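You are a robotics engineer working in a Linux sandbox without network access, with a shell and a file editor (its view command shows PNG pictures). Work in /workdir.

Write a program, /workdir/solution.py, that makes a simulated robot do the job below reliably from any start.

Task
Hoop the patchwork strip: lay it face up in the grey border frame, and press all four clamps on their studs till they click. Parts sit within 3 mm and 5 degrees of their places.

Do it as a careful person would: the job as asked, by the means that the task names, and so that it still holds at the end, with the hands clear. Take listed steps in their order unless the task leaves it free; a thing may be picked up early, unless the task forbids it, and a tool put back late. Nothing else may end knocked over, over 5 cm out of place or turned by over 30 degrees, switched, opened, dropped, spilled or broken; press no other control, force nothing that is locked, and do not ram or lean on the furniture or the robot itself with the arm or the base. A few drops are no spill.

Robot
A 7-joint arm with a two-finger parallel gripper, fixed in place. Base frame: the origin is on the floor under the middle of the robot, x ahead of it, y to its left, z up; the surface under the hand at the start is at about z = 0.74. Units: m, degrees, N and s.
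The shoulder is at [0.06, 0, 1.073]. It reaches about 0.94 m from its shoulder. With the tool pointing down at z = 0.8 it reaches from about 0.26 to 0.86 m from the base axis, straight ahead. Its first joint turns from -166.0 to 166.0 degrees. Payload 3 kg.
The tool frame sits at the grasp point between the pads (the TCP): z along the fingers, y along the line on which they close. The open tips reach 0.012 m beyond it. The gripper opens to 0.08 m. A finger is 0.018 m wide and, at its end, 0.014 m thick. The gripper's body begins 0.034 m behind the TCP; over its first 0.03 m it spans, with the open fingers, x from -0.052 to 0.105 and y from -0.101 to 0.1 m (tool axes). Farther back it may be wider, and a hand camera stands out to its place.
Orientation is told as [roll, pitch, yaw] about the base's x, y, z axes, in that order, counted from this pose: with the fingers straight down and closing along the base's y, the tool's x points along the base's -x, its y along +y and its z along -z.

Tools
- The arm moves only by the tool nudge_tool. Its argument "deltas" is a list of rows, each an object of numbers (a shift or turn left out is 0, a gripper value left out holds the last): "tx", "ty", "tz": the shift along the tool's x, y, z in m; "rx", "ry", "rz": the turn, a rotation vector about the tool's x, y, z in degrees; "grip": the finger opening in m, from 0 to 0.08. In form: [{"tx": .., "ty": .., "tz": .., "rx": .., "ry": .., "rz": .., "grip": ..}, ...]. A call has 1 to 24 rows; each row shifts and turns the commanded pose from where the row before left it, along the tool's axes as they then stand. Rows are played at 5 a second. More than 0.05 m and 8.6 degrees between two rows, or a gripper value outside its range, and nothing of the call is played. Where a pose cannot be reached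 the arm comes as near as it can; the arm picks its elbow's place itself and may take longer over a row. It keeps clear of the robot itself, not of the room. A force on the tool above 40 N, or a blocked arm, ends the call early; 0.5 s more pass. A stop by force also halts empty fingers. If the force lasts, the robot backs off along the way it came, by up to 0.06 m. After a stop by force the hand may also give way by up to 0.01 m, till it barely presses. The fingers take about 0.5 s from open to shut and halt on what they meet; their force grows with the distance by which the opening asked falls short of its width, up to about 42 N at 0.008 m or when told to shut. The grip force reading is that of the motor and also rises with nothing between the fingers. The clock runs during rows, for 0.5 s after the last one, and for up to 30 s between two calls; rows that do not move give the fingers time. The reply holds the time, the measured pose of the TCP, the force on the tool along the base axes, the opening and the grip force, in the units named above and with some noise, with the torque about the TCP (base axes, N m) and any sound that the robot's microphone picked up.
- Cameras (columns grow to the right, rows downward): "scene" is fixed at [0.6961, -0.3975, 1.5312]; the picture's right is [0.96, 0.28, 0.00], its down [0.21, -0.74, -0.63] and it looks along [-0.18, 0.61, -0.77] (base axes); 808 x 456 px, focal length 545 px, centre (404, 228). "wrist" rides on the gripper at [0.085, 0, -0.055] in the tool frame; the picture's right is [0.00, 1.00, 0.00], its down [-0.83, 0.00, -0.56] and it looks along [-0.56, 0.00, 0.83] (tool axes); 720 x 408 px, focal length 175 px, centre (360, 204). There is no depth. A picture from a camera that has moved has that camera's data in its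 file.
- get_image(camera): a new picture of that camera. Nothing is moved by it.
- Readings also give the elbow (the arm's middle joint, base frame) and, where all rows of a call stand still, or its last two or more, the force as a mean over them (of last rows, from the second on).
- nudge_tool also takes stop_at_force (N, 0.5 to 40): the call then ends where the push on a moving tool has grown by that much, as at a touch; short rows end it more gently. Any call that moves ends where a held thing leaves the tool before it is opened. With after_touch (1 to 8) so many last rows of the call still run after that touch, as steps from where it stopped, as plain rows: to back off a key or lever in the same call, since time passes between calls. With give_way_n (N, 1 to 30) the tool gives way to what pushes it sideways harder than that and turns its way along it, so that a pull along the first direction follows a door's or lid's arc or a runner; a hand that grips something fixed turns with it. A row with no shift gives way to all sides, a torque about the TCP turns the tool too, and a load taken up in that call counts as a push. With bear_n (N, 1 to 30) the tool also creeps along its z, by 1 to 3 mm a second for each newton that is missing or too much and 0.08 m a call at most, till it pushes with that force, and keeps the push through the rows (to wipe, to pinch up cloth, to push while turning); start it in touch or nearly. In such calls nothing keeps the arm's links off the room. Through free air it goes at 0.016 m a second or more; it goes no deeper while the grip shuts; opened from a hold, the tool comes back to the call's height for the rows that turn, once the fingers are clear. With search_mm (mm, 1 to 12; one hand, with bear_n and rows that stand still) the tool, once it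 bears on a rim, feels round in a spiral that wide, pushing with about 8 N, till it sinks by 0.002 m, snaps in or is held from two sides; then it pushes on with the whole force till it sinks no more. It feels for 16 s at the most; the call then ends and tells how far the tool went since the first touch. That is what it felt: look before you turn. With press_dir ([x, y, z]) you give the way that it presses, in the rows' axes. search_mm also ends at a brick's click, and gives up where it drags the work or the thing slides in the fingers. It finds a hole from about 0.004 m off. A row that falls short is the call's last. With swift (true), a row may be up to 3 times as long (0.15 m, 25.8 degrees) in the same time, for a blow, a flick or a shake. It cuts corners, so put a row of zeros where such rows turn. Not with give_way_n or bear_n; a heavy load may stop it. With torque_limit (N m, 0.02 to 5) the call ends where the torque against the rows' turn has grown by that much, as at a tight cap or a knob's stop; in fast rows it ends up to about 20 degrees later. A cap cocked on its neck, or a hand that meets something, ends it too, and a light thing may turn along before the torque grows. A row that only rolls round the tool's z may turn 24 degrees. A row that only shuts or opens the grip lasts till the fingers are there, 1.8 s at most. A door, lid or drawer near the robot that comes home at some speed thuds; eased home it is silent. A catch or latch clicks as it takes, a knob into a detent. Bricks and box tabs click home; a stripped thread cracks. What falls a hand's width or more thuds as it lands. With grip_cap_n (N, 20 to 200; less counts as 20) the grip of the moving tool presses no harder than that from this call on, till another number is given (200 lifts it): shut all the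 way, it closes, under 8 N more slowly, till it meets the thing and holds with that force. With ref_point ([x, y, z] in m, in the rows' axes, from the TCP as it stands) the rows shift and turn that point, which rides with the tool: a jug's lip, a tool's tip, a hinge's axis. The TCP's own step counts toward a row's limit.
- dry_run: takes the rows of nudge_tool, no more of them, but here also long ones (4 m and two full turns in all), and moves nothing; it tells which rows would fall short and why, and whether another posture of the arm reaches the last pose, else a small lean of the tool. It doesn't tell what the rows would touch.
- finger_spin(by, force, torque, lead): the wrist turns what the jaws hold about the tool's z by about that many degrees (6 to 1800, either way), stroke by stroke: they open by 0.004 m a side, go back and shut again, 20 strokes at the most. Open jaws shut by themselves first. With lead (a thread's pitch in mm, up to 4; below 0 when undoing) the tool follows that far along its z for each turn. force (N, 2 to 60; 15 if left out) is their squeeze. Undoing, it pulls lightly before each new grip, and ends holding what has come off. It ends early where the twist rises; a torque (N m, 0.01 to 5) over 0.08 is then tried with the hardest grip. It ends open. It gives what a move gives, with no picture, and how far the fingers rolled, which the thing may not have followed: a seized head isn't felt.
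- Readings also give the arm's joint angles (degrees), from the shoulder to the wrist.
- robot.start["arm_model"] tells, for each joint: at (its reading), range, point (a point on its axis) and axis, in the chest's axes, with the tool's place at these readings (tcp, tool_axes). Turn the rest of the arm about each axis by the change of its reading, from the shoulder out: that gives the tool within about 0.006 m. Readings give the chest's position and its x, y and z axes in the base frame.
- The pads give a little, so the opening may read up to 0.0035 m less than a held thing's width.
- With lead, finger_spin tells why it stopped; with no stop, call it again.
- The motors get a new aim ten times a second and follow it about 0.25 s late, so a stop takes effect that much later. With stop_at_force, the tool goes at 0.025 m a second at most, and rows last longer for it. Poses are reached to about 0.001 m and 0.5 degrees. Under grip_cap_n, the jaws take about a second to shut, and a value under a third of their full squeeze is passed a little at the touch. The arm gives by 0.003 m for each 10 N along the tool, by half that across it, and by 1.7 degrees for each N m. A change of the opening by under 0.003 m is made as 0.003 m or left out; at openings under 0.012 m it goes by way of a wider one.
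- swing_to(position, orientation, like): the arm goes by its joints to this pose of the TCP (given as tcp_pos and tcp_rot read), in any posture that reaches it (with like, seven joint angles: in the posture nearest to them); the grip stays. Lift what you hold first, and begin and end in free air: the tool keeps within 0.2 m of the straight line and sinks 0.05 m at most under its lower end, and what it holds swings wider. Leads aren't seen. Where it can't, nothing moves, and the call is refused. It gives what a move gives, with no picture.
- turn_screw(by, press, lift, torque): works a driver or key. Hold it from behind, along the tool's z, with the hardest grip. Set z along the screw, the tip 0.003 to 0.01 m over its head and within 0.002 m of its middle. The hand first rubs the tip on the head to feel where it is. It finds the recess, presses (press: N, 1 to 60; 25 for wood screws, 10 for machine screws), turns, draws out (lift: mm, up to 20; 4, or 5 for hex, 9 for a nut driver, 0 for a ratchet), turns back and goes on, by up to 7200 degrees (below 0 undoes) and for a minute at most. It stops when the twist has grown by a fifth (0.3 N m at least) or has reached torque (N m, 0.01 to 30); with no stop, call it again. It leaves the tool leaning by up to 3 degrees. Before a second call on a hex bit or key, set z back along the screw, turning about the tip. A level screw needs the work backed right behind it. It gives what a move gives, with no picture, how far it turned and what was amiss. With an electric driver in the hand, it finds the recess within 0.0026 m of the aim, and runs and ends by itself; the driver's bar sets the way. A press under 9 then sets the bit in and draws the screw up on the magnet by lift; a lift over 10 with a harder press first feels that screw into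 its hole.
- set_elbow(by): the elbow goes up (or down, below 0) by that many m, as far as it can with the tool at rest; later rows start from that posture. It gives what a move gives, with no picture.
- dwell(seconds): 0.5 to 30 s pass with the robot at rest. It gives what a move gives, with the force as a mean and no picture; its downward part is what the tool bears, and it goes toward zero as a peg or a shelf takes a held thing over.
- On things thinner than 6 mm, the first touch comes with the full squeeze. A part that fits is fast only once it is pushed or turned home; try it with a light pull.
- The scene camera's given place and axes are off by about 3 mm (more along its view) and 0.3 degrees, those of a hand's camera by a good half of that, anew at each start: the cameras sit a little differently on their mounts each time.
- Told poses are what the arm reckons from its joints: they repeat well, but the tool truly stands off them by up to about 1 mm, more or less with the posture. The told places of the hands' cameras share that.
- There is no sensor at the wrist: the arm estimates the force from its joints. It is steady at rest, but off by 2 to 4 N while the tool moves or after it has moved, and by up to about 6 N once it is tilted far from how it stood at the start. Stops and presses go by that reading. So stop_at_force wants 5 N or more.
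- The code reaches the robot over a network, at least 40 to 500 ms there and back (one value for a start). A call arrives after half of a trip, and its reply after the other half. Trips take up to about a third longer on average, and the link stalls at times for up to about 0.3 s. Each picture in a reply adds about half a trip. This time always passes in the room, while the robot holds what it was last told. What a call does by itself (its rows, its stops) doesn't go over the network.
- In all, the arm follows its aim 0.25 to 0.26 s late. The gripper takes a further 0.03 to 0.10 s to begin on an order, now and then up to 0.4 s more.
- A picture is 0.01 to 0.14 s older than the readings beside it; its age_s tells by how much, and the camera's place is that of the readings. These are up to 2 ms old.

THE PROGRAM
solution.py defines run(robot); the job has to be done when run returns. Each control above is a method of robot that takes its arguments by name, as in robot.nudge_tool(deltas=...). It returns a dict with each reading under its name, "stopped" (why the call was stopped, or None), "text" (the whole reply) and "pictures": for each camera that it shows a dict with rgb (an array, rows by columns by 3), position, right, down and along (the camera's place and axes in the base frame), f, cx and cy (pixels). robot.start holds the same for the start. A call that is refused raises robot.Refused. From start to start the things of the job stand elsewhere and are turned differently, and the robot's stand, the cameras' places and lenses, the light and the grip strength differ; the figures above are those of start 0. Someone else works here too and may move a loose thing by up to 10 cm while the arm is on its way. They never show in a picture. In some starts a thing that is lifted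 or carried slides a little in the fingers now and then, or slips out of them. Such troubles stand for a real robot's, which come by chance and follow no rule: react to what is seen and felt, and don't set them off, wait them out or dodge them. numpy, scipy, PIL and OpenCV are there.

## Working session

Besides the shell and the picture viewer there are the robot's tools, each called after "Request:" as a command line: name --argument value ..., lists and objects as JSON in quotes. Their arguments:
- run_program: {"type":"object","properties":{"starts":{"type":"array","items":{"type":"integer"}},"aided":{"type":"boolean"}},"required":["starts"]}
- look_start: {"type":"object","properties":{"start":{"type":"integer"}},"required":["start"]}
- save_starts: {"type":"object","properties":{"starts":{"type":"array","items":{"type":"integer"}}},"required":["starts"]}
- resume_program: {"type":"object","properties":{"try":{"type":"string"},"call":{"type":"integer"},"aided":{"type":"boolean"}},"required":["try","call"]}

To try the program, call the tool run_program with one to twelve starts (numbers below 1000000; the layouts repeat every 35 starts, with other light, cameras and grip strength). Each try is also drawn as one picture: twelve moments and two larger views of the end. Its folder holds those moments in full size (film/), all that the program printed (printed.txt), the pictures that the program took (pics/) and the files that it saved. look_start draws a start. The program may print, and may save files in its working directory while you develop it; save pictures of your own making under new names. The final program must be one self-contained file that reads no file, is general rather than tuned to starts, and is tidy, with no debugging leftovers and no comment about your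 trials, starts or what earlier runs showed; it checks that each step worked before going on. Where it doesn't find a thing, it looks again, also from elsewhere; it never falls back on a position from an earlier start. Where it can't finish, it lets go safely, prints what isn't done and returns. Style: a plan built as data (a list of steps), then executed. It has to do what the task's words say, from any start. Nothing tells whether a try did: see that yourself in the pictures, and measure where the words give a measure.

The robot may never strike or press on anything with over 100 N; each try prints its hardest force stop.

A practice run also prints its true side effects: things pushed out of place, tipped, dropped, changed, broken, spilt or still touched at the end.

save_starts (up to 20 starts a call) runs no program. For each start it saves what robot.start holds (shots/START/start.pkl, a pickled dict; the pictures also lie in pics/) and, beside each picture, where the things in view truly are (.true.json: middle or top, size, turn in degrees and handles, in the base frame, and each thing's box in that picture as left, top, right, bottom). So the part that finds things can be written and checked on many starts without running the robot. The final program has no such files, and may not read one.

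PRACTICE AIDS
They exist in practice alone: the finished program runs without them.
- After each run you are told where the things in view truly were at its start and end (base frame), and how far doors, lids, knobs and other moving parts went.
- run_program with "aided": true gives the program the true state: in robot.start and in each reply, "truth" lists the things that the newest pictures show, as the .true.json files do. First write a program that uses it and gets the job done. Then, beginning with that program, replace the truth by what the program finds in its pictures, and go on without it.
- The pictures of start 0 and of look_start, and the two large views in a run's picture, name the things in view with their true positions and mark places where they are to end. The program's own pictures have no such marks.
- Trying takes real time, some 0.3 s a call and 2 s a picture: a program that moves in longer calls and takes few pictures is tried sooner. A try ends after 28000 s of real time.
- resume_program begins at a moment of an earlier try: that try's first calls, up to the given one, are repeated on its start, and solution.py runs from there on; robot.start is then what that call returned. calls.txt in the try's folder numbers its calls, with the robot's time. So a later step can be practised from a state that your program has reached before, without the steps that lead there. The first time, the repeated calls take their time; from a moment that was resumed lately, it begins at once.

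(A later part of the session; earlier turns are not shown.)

```bash
cd /workdir && wc -l src/*.py && cat src/1_geometry.py src/2_vision.py
```

```text
  151 src/1_geometry.py
  316 src/2_vision.py
  121 src/3_arm.py
   49 src/4_grasps.py
  496 src/5_job.py
 1133 total
"""Hoop a patchwork strip: lay it in the border frame and snap the four clamps on.

The scene camera shows roughly where things are.  The hand camera then measures each part
before it is taken, and again in the fingers together with the frame before it is put down.
Poses are 4 x 4 matrices in the base frame; a part's x runs along it and its z points up.
The jig's origin is the middle of the frame's top, with y toward the strip's rest.
"""
import contextlib
import functools
import itertools
import re
from collections import namedtuple

import cv2
import numpy as np
from scipy.spatial.transform import Rotation

MM = 0.001
UP = np.array([0.0, 0.0, 1.0])


# ---------------------------------------------------------------------------- geometry

def pose(x=0.0, y=0.0, z=0.0, yaw=0.0, pitch=0.0, roll=0.0):
    out = np.eye(4)
    out[:3, :3] = Rotation.from_euler("xyz", [roll, pitch, yaw], degrees=True).as_matrix()
    out[:3, 3] = x, y, z
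    return out


def twists(steps):
    """Poses from rows of (shift, rotation vector in degrees)."""
    steps = np.atleast_2d(steps)
    out = np.tile(np.eye(4), (len(steps), 1, 1))
    out[:, :3, :3] = Rotation.from_rotvec(steps[:, 3:], degrees=True).as_matrix()
    out[:, :3, 3] = steps[:, :3]
    return out


def step_between(a, b):
    """The shift and rotation vector that lead from pose a to pose b, in a's axes."""
    step = np.linalg.inv(a) @ b
    return np.r_[step[:3, 3], Rotation.from_matrix(step[:3, :3]).as_rotvec(degrees=True)]


def placed(poses, points):
    return points @ np.swapaxes(poses[..., :3, :3], -1, -2) + poses[..., None, :3, 3]


def shifted(start, by):
    out = start.copy()
    out[..., :3, 3] += by
    return out


def at_height(start, z):
    return shifted(start, UP * (z - start[2, 3]))


def yaw_of(part):
    return np.degrees(np.arctan2(part[1, 0], part[0, 0]))


def level(part):
    return pose(*part[:3, 3], yaw_of(part))


def tilt_of(part):
    return np.degrees(np.arccos(min(1.0, abs(part[2, 2]))))


def apart(a, b):
    return np.linalg.norm(a[:2, 3] - b[:2, 3])


def grid(*axes):
    return np.array(list(itertools.product(*axes)), float)


class Box(namedtuple("Box", "pose half")):
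    @classmethod
    def spanning(cls, xs, ys, zs):
        ends = np.array([xs, ys, zs]) * MM
        return cls(pose(*ends.mean(1)), np.abs(ends[:, 1] - ends[:, 0]) / 2)

    def moved(self, by):
        return Box(by @ self.pose, self.half)

    def corners(self):
        return placed(self.pose, grid(*[(-1, 1)] * 3) * self.half)

    def edge_points(self, spacing, faces=2):
        """Points on the box's edges, or with faces=1 all over its surface."""
        unit = grid(*[np.linspace(-1, 1, int(2 * h / spacing) + 2) for h in self.half])
        return placed(self.pose, unit[(np.abs(unit) == 1).sum(1) >= faces] * self.half)

    def distance(self, points):
        """Signed distance of points from the box."""
        beyond = np.abs((points - self.pose[:3, 3]) @ self.pose[:3, :3]) - self.half
        return np.linalg.norm(np.maximum(beyond, 0), axis=-1) + np.minimum(beyond.max(-1), 0)

    def covers(self, points, margin=0.0):
        """Whether points lie over or under the box."""
        beyond = np.abs((points - self.pose[:3, 3]) @ self.pose[:3, :3]) - self.half
        return (beyond[..., :2] < margin).all(-1)


def clearance(points, boxes):
    return min(box.distance(points).min() for box in boxes)


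# ---------------------------------------------------------------------------- the workplace

TABLE_Z = 0.740
FRAME_Z = TABLE_Z + 18 * MM
STUD_HEIGHT = 8 * MM

BENCH = Box.spanning((-550, 420), (-370, 410), (-60, -18))
BOARD = Box.spanning((-125, 125), (-72, 188), (-18, -9))
FRAME = Box.spanning((-100, 100), (-48, 48), (-9, 0))
STOPS = [Box.spanning((-70, 70), (49 * s, 58 * s), (-9, -2)) for s in (1, -1)] + [
    Box.spanning((101 * s, 110 * s), (-30, 30), (-9, -2)) for s in (1, -1)]
STUDS = [Box.spanning((x - 3, x + 3), (y - 3, y + 3), (0, 8))
         for x, y in np.r_[grid((-40, 40), (-34.5, 34.5)), grid((-87, 87), (-11, 11))]]
RESTS = [Box.spanning((37 * s, 47 * s), (120, 160), (-9, 7)) for s in (1, -1)]
STRIP_REST = pose(0, 140 * MM, 8.5 * MM)
# The neighbouring job's parts and its leaning instruction card, and the railing behind the bench.
KEEP_OUT = [Box.spanning((297, 365), (-70, 160), (-18, 20)),
            Box.spanning((430, 700), (-80, 170), (-18, 90)),
            Box.spanning((0, 450), (0, 250), (0, 370)).moved(pose(0.255, 0.207, -0.018, roll=-23)),
            Box.spanning((255, 700), (207, 420), (-18, 0)),
            Box.spanning((-900, 900), (410, 600), (-18, 500))]

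FINGERTIP = 12 * MM
PALM = Box.spanning((-52, 40), (-101, 101), (-130, -34))
HAND_BULK = [PALM, Box.spanning((40, 107), (-30, 30), (-100, -33)),
             Box.spanning((-90, 90), (-90, 90), (-300, -110))]


def fingers(gap):
    """Both fingers at an opening, in the tool's frame: tips, flaring middles and roots."""
    inner = gap / MM / 2
    return [Box.spanning((-9, 9), (s * inner, s * (inner + thick)), zs) for s in (1, -1)
            for thick, zs in ((14.5, (-5, 12)), (21, (-13, -5)), (27, (-34, -13)))]



@functools.lru_cache(maxsize=None)
def hand_points(gap):
    return np.vstack([box.edge_points(5 * MM, faces=1 if box.pose[2, 3] > 0 else 2) for box in fingers(gap)]
                     + [box.edge_points(20 * MM) for box in HAND_BULK])

# ---------------------------------------------------------------------------- how things look

WHITE, BLUE, RED = (0.92, 0.90, 0.84), (0.17, 0.24, 0.48), (0.70, 0.21, 0.19)
TEAL, YELLOW = (0.17, 0.43, 0.47), (0.86, 0.73, 0.27)
WOOD, BROWN, DARK_GREY, GREY = (0.84, 0.73, 0.53), (0.36, 0.22, 0.14), (0.31, 0.32, 0.34), (0.55,) * 3


def opponent(rgb):
    """Colours as brightness and two stressed colour differences."""
    mix = np.array([[0.3, 1.5, 0], [0.3, -1.5, 1.2], [0.3, 0, -1.2]], np.float32)
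    return np.asarray(rgb, np.float32) @ mix


def ramp(value, low, high):
    return np.clip((value - low) / (high - low), 0, 1)


def line(start, end, face=UP, other_face=-UP, spacing=2.5 * MM):
    """Edge samples as (point, direction, normals of the two faces that meet there)."""
    start, end = np.array(start), np.array(end)
    length = np.linalg.norm(end - start)
    count = max(2, round(length / spacing))
    return [(start + (end - start) * (i + 0.5) / count, (end - start) / length, face, other_face)
            for i in range(count)]


def circle(x, y, z, radius):
    turns = np.linspace(0, 2 * np.pi, 20, endpoint=False)
    return [((x + radius * c, y + radius * s, z), (-s, c, 0), UP, -UP)
            for c, s in zip(np.cos(turns), np.sin(turns))]


def box_lines(box):
    samples, axes = [], np.eye(3)
    for along, (s, t) in itertools.product(range(3), grid((-1, 1), (-1, 1))):
        a, b = s * axes[along - 1], t * axes[along - 2]
        middle, half = box.pose[:3, 3] + (a + b) * box.half, axes[along] * (box.half - MM)
        samples += line(middle - half, middle + half, a, b)
    return samples


class Model:
    """A thing's looks: spots with the colour that they should show, and edges."""
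    layer, faintest = "colour", 0.004

    def paint(self, eyes):
        return self.colours[None]

    def outline(self, eye):
        """Printed lines and the edges that bound the thing, seen from a place in its own frame."""
        points, directions, face, other_face = np.swapaxes(self.edges, 0, 1)
        shown = (((eye - points) * face).sum(1) > 0) != (((eye - points) * other_face).sum(1) > 0)
        return points[shown], directions[shown]


class Jig(Model):
    key, threshold = "wood", 0.6

    def __init__(self):
        spots = np.r_[grid(np.linspace(-140, 140, 15), np.linspace(-87, 203, 15), [-18]),
                      grid(np.linspace(-105, 105, 15), np.linspace(-54, 54, 9), [-18])] * MM
        colours = np.tile(GREY, (len(spots), 1))
        window = Box.spanning((-72, 72), (-20, 20), (-10, -9))
        for box, colour in [(BOARD, WOOD), *[(s, BROWN) for s in STOPS], (FRAME, DARK_GREY), (window, WOOD)]:
            inside = (np.abs(spots - box.pose[:3, 3]) <= box.half)[:, :2].all(1)
            spots[inside, 2], colours[inside] = box.pose[2, 3] + box.half[2], colour
        bare = (np.abs(spots - STRIP_REST[:3, 3])[:, :2] > (0.095, 0.04)).any(1)
        self.spots, self.colours = spots[bare], opponent(colours[bare])
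        self.key_spots = spots[bare & (colours == WOOD).all(1)]
        # Only beside its corners does the frame stand out against the wood.
        edges = np.array(box_lines(FRAME))
        x, y = np.abs(edges[:, 0, :2].T) / MM
        studs = [e for stud in STUDS for e in circle(*stud.pose[:2, 3], 7 * MM, 3 * MM)[::2]]
        self.edges = np.r_[edges[((x > 73) & (x < 95)) | ((y > 32) & (y < 43))], studs]


class Strip(Model):
    name, key, threshold = "strip", "yellow", 0.7
    box = Box.spanning((-80, 80), (-27.5, 27.5), (-1.5, 1.5))
    count, tip_heights, squeeze, off_centre, drop = 1, (-1.5 * MM,), (0.052, 20), 20 * MM, 11 * MM

    def __init__(self):
        length, _, top = self.box.half
        patch, border = length / 3, 19.8 * MM
        self.spots = grid(np.linspace(-0.077, 0.077, 30), np.linspace(-0.024, 0.024, 9), [top])
        x, y = np.abs(self.spots[:, :2].T)
        colours = np.array([YELLOW, TEAL, RED])[(x // patch).astype(int)]
        colours[y > border * (x % patch) / patch] = WHITE
        colours[y > border] = BLUE
        self.colours, self.key_spots = opponent(colours), self.spots[(colours == YELLOW).all(1)]
        edges = []
        for side in (border, -border):
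            edges += line((-length, side, top), (length, side, top))
            for end, n in grid((patch, -patch), range(3)):
                edges += line((end * n, 0, top), (end * (n + 1), side, top))[1:-1]
                if n < 2:
                    edges += line((end * (n + 1), 0, top), (end * (n + 1), side, top))[1:-1]
        self.edges = np.array(edges)


class Clamp(Model):
    threshold, faintest = 0.66, 0.015
    count, tip_heights, squeeze, drop = 2, (3 * MM, 0.5 * MM, 8.5 * MM), (0, 200), STUD_HEIGHT

    def __init__(self, name, layer, size, holes=()):
        self.name, self.layer, self.key = name, layer, layer
        self.box = Box(np.eye(4), np.array(size) * MM / 2)
        half = self.box.half
        self.off_centre = 4 * MM + half[0] / 5
        self.holes = grid(np.array(holes) * MM, [0], [half[2]]).reshape(-1, 3)
        self.key_spots = grid(np.linspace(-0.9, 0.9, 9), (-0.6, 0, 0.6), [1]) * half
        rims = [Box(np.eye(4), half + (grow, grow, 0)).edge_points(0.012) for grow in (-1.5 * MM, 2 * MM, 5 * MM)]
        self.spots = np.vstack([self.key_spots, *rims])
        self.edges = np.array(box_lines(self.box) + [e for h in self.holes for e in circle(*h, 3.5 * MM)])
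        # The top is lighter than the sides, so its edges show like printed lines.
        self.edges[self.edges[:, 0, 2] > half[2] - 0.1 * MM, 2:] = UP, -UP

    def paint(self, eyes):
        """1 where the line of sight through a spot meets the clamp's top, less on its sides, else 0."""
        rays = self.spots - eyes[:, None]
        with np.errstate(divide="ignore", invalid="ignore"):
            a, b = [(s * self.box.half - eyes[:, None]) / rays for s in (-1, 1)]
        entry = np.minimum(a, b)
        met = entry.max(-1) <= np.maximum(a, b).min(-1)
        return (met * np.where(entry.argmax(-1) == 2, 1, 0.6))[..., None].astype(np.float32)


JIG, STRIP = Jig(), Strip()
LONG = Clamp("long clamp", "orange", (120, 22, 14), holes=(-40, 40))
SHORT = Clamp("short clamp", "teal", (42, 22, 14), holes=(-11, 11))


# ---------------------------------------------------------------------------- pictures

Fit = namedtuple("Fit", "pose support")
# How far a fit may leave its prior: shifts and turns in the thing's own axes.
LYING_FLAT = (2 * MM, 2 * MM, 0.4 * MM, 0.3, 0.3, 2)
LYING_ANY_WAY = (2 * MM, 2 * MM, 2 * MM, 4, 4, 2)
IN_ITS_STOPS = (1.5 * MM, 1.5 * MM, 0.4 * MM, 0.15, 0.15, 0.7)


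class View:
    """One picture with its camera; whatever lies behind the blocking boxes is left out."""

    def __init__(self, picture, correction=0.0, blockers=()):
        self.axes = np.column_stack([picture[k] for k in ("right", "down", "along")])
        self.eye = np.asarray(picture["position"], float) + correction
        self.focal, self.centre = picture["f"], np.array([picture["cx"], picture["cy"]]) - 0.5
        self.random = np.random.default_rng(0)
        self.layers = self.colour_layers(np.asarray(picture["rgb"], np.float32) / 255)
        self.clear = np.ones(self.layers["orange"].shape, np.uint8)
        for box in blockers:
            self.block(box)

    @staticmethod
    def colour_layers(rgb):
        high, low = rgb.max(2), rgb.min(2)
        greys = rgb[(high - low < 0.2 * high) & (high > 0.25) & (high < 0.9)]
        if len(greys):
            cast = np.median(greys / greys.mean(1, keepdims=True), axis=0)
            rgb = rgb / cast
        r, g, b = np.moveaxis(rgb, 2, 0)
        warm, golden = (r - g) / (r + g + 0.02), (g - b) / (g + b + 0.02)
        return {"colour": opponent(rgb),
                "light": opponent(rgb ** 2.2),
                "soft": cv2.GaussianBlur(opponent(np.sqrt(rgb + 0.02)), None, 1.0),
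                "orange": ramp(warm, 0.04, 0.24) * ramp(r, 0.3, 0.55) * ramp(golden, 0.03, 0.12),
                "teal": ramp((g - r - 0.5 * np.abs(g - b)) / (g + r + 0.05), 0.04, 0.3),
                "yellow": ramp(golden, 0.2, 0.4) * ramp(-warm, -0.16, -0.1) * ramp(r, 0.3, 0.5),
                "wood": ramp(golden, 0.04, 0.12) * ramp(-warm, -0.16, -0.1) * ramp(warm, -0.01, 0.02)}

    def block(self, box):
        points = Box(box.pose, box.half + 1.5 * MM).edge_points(0.005)
        points = points[(points - self.eye) @ self.axes[:, 2] > 5 * MM]
        if len(points) > 2:
            cv2.fillConvexPoly(self.clear, cv2.convexHull(self.pixels(points).astype(np.int32)), 0)

    def pixels(self, points):
        seen = (points - self.eye) @ self.axes
        return self.centre + self.focal * seen[..., :2] / np.maximum(seen[..., 2:], 1e-3)

    def sample(self, layer, pixels):
        values = cv2.remap(self.layers[layer], pixels.astype(np.float32), None, cv2.INTER_LINEAR)
        return values.reshape(*pixels.shape[:2], -1)

    def shows(self, pixels):
        return cv2.remap(self.clear, pixels.astype(np.float32), None, cv2.INTER_NEAREST) > 0

    def likeness(self, model, poses):
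        """For each pose, how well the picture correlates with the model's paint."""
        scores = []
        for batch in np.array_split(poses, len(poses) // 500 + 1):
            pixels = self.pixels(placed(batch, model.spots))
            weight = self.shows(pixels)[..., None].astype(np.float32)
            count = weight.sum(1, keepdims=True) + 1e-3
            eyes = np.einsum("nji,nj->ni", batch[:, :3, :3], self.eye - batch[:, :3, 3])
            got, want = [weight * (v - (weight * v).sum(1, keepdims=True) / count)
                         for v in (self.sample(model.layer, pixels), model.paint(eyes))]
            count = count.ravel()
            spread = ((got ** 2).sum((1, 2)) + model.faintest * count) * (want ** 2).sum((1, 2))
            scores.append((got * want).sum((1, 2)) / np.sqrt(spread + 1e-6)
                          * np.minimum(1, count / (0.7 * len(model.spots))))
        return np.concatenate(scores)

    def crispness(self, model, poses):
        """For each pose, how much of the model's outline lies on edges in the picture."""
        points, directions = model.outline(placed(np.linalg.inv(poses[0]), self.eye[None])[0])
        pixels, normals = self.projected_edges(poses, points, directions)
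        change = self.sample("soft", pixels + 1.5 * normals) - self.sample("soft", pixels - 1.5 * normals)
        change = np.linalg.norm(change, axis=-1)
        shown = self.shows(pixels)
        return (shown * change / (change + 0.1)).sum(1) / (shown.sum(1) + 10)

    def climb(self, judge, model, starts, spread, depth=0.0, rounds=12, tries=40):
        """Improve poses by ever smaller random steps, in their own axes and along the line of sight."""
        best = np.array(starts)
        for scale in np.geomspace(1, 0.06, rounds):
            noise = self.random.normal(size=(len(best), tries, 7)) * scale
            noise[:, 0] = 0
            trials = best[:, None] @ twists(noise[..., :6].reshape(-1, 6) * spread).reshape(-1, tries, 4, 4)
            sight = self.eye - trials[..., :3, 3]
            trials = shifted(trials, sight / sight[..., 2:] * noise[..., 6:] * depth)
            scores = judge(model, trials.reshape(-1, 4, 4)).reshape(-1, tries)
            best = trials[np.arange(len(best)), scores.argmax(1)]
        order = np.argsort(-scores.max(1))
        return best[order], scores.max(1)[order]

    def search(self, model, height, allowed, hints=(), seeds=2500, keep=10):
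        """Level poses at a height that look like the model, with their scores, the best first."""
        rows, columns = np.nonzero((self.layers[model.key] > 0.3) & (self.clear > 0))
        rays = np.c_[(np.c_[columns, rows] - self.centre) / self.focal, np.ones(len(rows))] @ self.axes.T
        rays = rays[rays[:, 2] < -0.2 * np.linalg.norm(rays, axis=1)]
        points = self.eye + rays * (height + model.key_spots[0, 2] - self.eye[2]) / rays[:, 2:]
        points = points[allowed(points)]
        if not len(points):
            return []
        # Thin them to an even grid, so that near things get no more seeds than far ones.
        points = points[np.unique(np.round(points[:, :2] / (3 * MM)), axis=0, return_index=True)[1]]
        poses = twists(np.c_[np.zeros((seeds, 5)), self.random.uniform(-180, 180, seeds)])
        anchors = np.einsum("nij,nj->ni", poses[:, :3, :3], self.random.choice(model.key_spots, seeds))
        poses[:, :3, 3] = self.random.choice(points, seeds) - anchors
        size = np.abs(model.spots[:, 0]).max()
        starts = []
        for candidate in poses[np.argsort(-self.likeness(model, poses))[:seeds // 8]]:
            if len(starts) < keep and all(apart(candidate, s) > size / 3 for s in starts):
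                starts.append(candidate)
        found = []
        for candidate, score in zip(*self.climb(self.likeness, model, [*hints, *starts], (size / 6, size / 8, 0, 0, 0, 14))):
            if allowed(candidate[None, :3, 3])[0] and all(apart(candidate, f) > size / 3 for f, _ in found):
                found.append((candidate, score))
        return found

    def examine(self, model, height, allowed, hint):
        """The exact pose of a part seen from close by, lying flat at the height or else any way; or None."""
        def judged(start, spread):
            at, support = self.fit(model, start, spread)
            likeness = self.likeness(model, at[None])[0]
            possible = allowed(at[None, :3, 3])[0] and model.box.moved(at).corners()[:, 2].min() > TABLE_Z - 3 * MM
            return Fit(at, possible * min(support, likeness + 0.15))

        fits = [judged(start, LYING_FLAT) for start, score in self.search(model, height, allowed, [hint])[:2]
                if score > model.threshold]
        if not any(fit.support > 0.85 for fit in fits):
            starts = [start for z in TABLE_Z + np.array([7, 17, 27]) * MM
                      for start, _ in self.search(model, z, allowed, keep=4)[:2]]
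            if starts:
                starts, _ = self.climb(self.likeness, model, starts * 3, (3 * MM, 3 * MM, 0, 6, 6, 3), 6 * MM, rounds=20)
                fits += [judged(start, LYING_ANY_WAY) for start in starts[:5]]
        best = max(fits, key=lambda fit: fit.support, default=Fit(None, 0.0))
        return best.pose if best.support > 0.68 else None

    def projected_edges(self, poses, points, directions):
        pixels = self.pixels(placed(poses, points))
        tangents = self.pixels(placed(poses, points + 1e-4 * directions)) - pixels
        return pixels, tangents[..., ::-1] * (1, -1) / (np.linalg.norm(tangents, axis=-1, keepdims=True) + 1e-12)

    def edge_pixels(self, model, at, reach):
        """For the model's edges in view: points, normals in the picture, the edge found, its strength."""
        points, directions = model.outline(placed(np.linalg.inv(at), self.eye[None])[0])
        pixels, normals = self.projected_edges(at, points, directions)
        tangents = normals[:, ::-1] * (-1, 1)
        offsets = np.arange(-reach - 0.5, reach + 0.51, 0.25)
        across = pixels[:, None] + normals[:, None] * offsets[:, None]
        change, sharp = [np.linalg.norm(sum(s * self.sample(layer, across + (0.7 * s * normals + t * tangents)[:, None])
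                                            for s in (-1, 1) for t in (-0.8, 0, 0.8)), axis=-1) / 3
                         for layer in ("colour", "light")]
        peak = (change * np.exp(-0.5 * (offsets / reach) ** 2)).argmax(1)
        near = np.abs(np.arange(len(offsets)) - peak[:, None]) <= 4
        height = (change * near).max(1)
        # A blurred edge lies truly only in linear light.
        hump = np.maximum(sharp - 0.6 * (sharp * near).max(1, keepdims=True), 0) * near + 1e-9 * near
        found = pixels + normals * ((hump * offsets).sum(1) / hump.sum(1))[:, None]
        shown = self.shows(across).all(1)
        return points[shown], normals[shown], found[shown], height[shown]

    def fit(self, model, prior, spread):
        """Snap the model's edges to the picture's; the pose may leave the prior by about the spread."""
        at = self.climb(self.crispness, model, [prior] * 6, spread)[0][0]
        stiffness = np.diag(1 / np.square(spread))
        nudges = twists(np.diag([1e-5] * 3 + [1e-2] * 3))
        for reach in (3, 2, 2):
            points, normals, found, strength = self.edge_pixels(model, at, reach)
            if len(points) < 12:
                return Fit(prior, 0.0)
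            for _ in range(3):
                pixels = self.pixels(placed(at, points))
                miss = ((found - pixels) * normals).sum(1)
                slopes = ((self.pixels(placed(at @ nudges, points)) - pixels) * normals).sum(2).T
                slopes /= [1e-5] * 3 + [1e-2] * 3
                weight = 2 * ramp(strength, 0.03, 0.25) / (1 + (4 * miss / reach) ** 2)
                pull = stiffness @ step_between(prior, at)
                normal = slopes.T * weight @ slopes + stiffness
                at = at @ twists(np.linalg.solve(normal, slopes.T * weight @ miss - pull))[0]
        return Fit(at, np.mean((np.abs(miss) < 0.8) & (strength > 0.05)))
```

```bash
cd /workdir && cat src/3_arm.py src/4_grasps.py
```

```text
# ---------------------------------------------------------------------------- the arm

DOWN = np.diag([-1.0, 1.0, -1.0, 1.0])
WRIST_BEHIND, WRIST_ASIDE = 0.207, 0.088
STRETCH_LIMITS, ROLL_LIMITS = (0.33, 0.711), (-105, 195)
FAST, SLOW, CREEP = 40 * MM, 5 * MM, 1.4 * MM    # the length of a row
POSE_SLACK = np.array([0.7 * MM] * 3 + [0.4] * 3)


class Trouble(Exception):
    """Something did not go as it should."""


class Arm:
    """Moves by poses.  Rows count from the commanded pose, so that is kept as the aim."""

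    def __init__(self, robot):
        self.robot, self.clicks, self.pops = robot, 0, 0
        self.shoulder = np.add(robot.start["chest position"], robot.start["arm_model"]["point"][0])
        self.read(robot.start)
        self.aim = self.pose

    def read(self, reply):
        self.pose = pose(*reply["tcp_pos"], *reply["tcp_rot"][::-1]) @ DOWN
        self.gap, self.stopped = reply["finger_gap"], reply.get("stopped")
        self.listen(reply)

    def listen(self, reply):
        """Count the clamps that snap on and those that pop off again."""
        sounds = " ".join(re.findall(r"heard:(.*)", reply.get("text", "")))
        self.clicks += sounds.count("snap") + sounds.count("click")
        self.pops += sounds.count("pop")

    def picture(self, camera):
        reply = self.robot.get_image(camera=camera)
        self.listen(reply)
        return reply["pictures"][camera]

    def play(self, rows, **options):
        self.read(self.robot.nudge_tool(deltas=rows, **options))
        if self.stopped:
            self.aim = self.pose

    def posture(self, poses):
        """The distance from shoulder to wrist, and the hand's roll, at poses of the tool."""
        axis, ahead = poses[..., :3, 2], -poses[..., :3, 0]
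        flange = poses[..., :3, 3] - WRIST_BEHIND * axis - self.shoulder
        along = (flange * axis).sum(-1)
        outward = flange - along[..., None] * axis
        roll = np.degrees(np.arctan2((np.cross(ahead, outward) * axis).sum(-1), (outward * ahead).sum(-1)))
        return np.hypot(along, np.linalg.norm(outward, axis=-1) - WRIST_ASIDE), (roll + 135) % 360 - 135

    def reaches(self, poses, spare=0.0):
        stretch, roll = self.posture(poses)
        return ((STRETCH_LIMITS[0] < stretch) & (stretch < STRETCH_LIMITS[1] - spare)
                & (ROLL_LIMITS[0] < roll) & (roll < ROLL_LIMITS[1]))

    def path(self, targets, pace, start=None):
        """Poses a row apart; the hand turns about the vertical, the way round that the wrist allows."""
        poses = [self.aim if start is None else start]
        for end in targets:
            begin = poses[-1]
            a, b = [complex(*(p[:2, 3] - self.shoulder[:2])) for p in (begin, end)]
            turn = self.posture(end)[1] - self.posture(begin)[1] + np.angle(b / a, deg=True)
            rest = step_between(begin, pose(yaw=-turn) @ end) * (0, 0, 0, 1, 1, 1)
            way = end[:3, 3] - begin[:3, 3]
            count = int(max(np.linalg.norm(way) / pace, (abs(turn) + np.linalg.norm(rest)) / 8)) + 1
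            for share in np.arange(1, count + 1) / count:
                poses.append(pose(yaw=share * turn) @ begin @ twists(share * rest)[0])
                poses[-1][:3, 3] = begin[:3, 3] + share * way
        return poses[1:]

    def follow(self, poses, **options):
        """Go through the poses and settle; tell whether the way was free."""
        while poses:
            now, poses = poses[:22], poses[22:]
            rows = [dict(zip(("tx", "ty", "tz", "rx", "ry", "rz"), step_between(a, b).tolist()))
                    for a, b in zip([self.aim] + now, now)]
            self.aim = now[-1]
            self.play(rows + ([] if poses else [{}, {}]), **options)
            if self.stopped:
                return False
        return True

    def move(self, *targets, pace=FAST):
        """Move through free air, and once more if the tool is not quite there."""
        for legs in (targets, targets[-1:]):
            if not self.follow(self.path(legs, pace)):
                raise Trouble(f"the arm was stopped: {self.stopped}")
            off = step_between(self.aim, self.pose)
            self.aim = self.aim @ twists(off - np.clip(off, -POSE_SLACK, POSE_SLACK))[0]
            if (np.abs(off) < 1.5 * POSE_SLACK).all():
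                return

    def rise(self, by):
        self.move(shifted(self.aim, UP * by), pace=2 * SLOW)

    def lower(self, z, force, gently=12 * MM):
        """Go straight down to a height, the last part gently; tell whether a touch ended it."""
        end = at_height(self.aim, z)
        near = at_height(end, min(z + gently, self.aim[2, 3]))
        if self.follow(self.path([near], SLOW) + self.path([end], CREEP, near), stop_at_force=force):
            return False
        if "force" not in self.stopped:
            raise Trouble(f"the arm was stopped: {self.stopped}")
        self.aim = at_height(end, self.pose[2, 3])
        return True

    def grip(self, opening, force=200):
        self.play([{"grip": float(opening)}, {}], grip_cap_n=force)

    def press(self, force):
        """Push straight down till the force is reached; the arm then eases off by itself."""
        self.lower(self.aim[2, 3] - 30 * MM, force, gently=30 * MM)

    def feel_for_fit(self):
        """Bear down lightly and spiral till the held part sinks onto its studs."""
        self.play([{}] * 6, bear_n=12, search_mm=4, press_dir=(-self.pose[2, :3]).tolist())
        self.aim = self.pose


# ---------------------------------------------------------------------------- ways to take a part

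LEAST_ROOM = 1.4 * MM
Grasp = namedtuple("Grasp", "hold width opening cost")    # hold: the tool in the part's frame


@functools.lru_cache(maxsize=None)
def grasps(model):
    """Ways to pinch a part from above, the plainest first."""
    found, half = [], model.box.half
    for turn in (0, 180, 90, 270):
        length, width = 2 * half[:2] if turn % 180 == 0 else 2 * half[1::-1]
        if width > 0.06:
            continue
        offsets = [x * MM for x in (0, 6, -6, 14, -14, 28, -28, 42, -42, 52, -52) if abs(x) * MM < length / 2 - 6 * MM]
        for offset, lean, tip, slant, margin in itertools.product(
                offsets, range(-40, 41, 10), model.tip_heights, (0, 6, -6, 11, -11), (6 * MM, 3.5 * MM)):
            opening, slope = width + 2 * margin, np.sin(np.radians(abs(slant)))
            # The lowest corner of the fingertips stands that high over the part's underside.
            height = tip + (opening / 2 + 14 * MM) * slope
            if height + width / 2 * slope > 2 * half[2] - min(4 * MM, half[2]):
                continue
            height += 9 * MM * np.sin(np.radians(abs(lean)))
            hold = (pose(yaw=turn) @ pose(offset, 0, height - half[2], pitch=lean, roll=slant)
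                    @ pose(z=FINGERTIP) @ DOWN)
            cost = (abs(offset) / (8 * MM) + abs(lean) / 5 + abs(slant) / 1.5 + (margin < 5 * MM)
                    + abs(tip - model.tip_heights[0]) / (1.5 * MM) + (turn % 180 > 0))
            found.append(Grasp(hold, width, opening, cost))
    return sorted(found, key=lambda grasp: grasp.cost)


def best_grasp(arm, model, part, obstacles, spare=0.0):
    """The reachable grasp that best combines plainness with room for the hand, and that room."""
    options = grasps(model)
    tools = part @ np.array([grasp.hold for grasp in options])
    turning = np.abs(arm.posture(tools)[1] - arm.posture(arm.pose)[1]) / 360
    best, least = (None, 0.0), np.inf
    for index in np.nonzero(arm.reaches(tools, spare))[0]:
        grasp = options[index]
        if grasp.cost > least:
            break
        # The hand goes down by touch, so it needs no room under the fingertips.
        room = clearance(placed(shifted(tools[index], 3 * MM * UP), hand_points(grasp.opening)), obstacles)
        cost = grasp.cost + turning[index] + max(0, 4 - room / MM) + 25 * (room < LEAST_ROOM)
        if cost < least:
            best, least = (grasp, room), cost
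    return best
```

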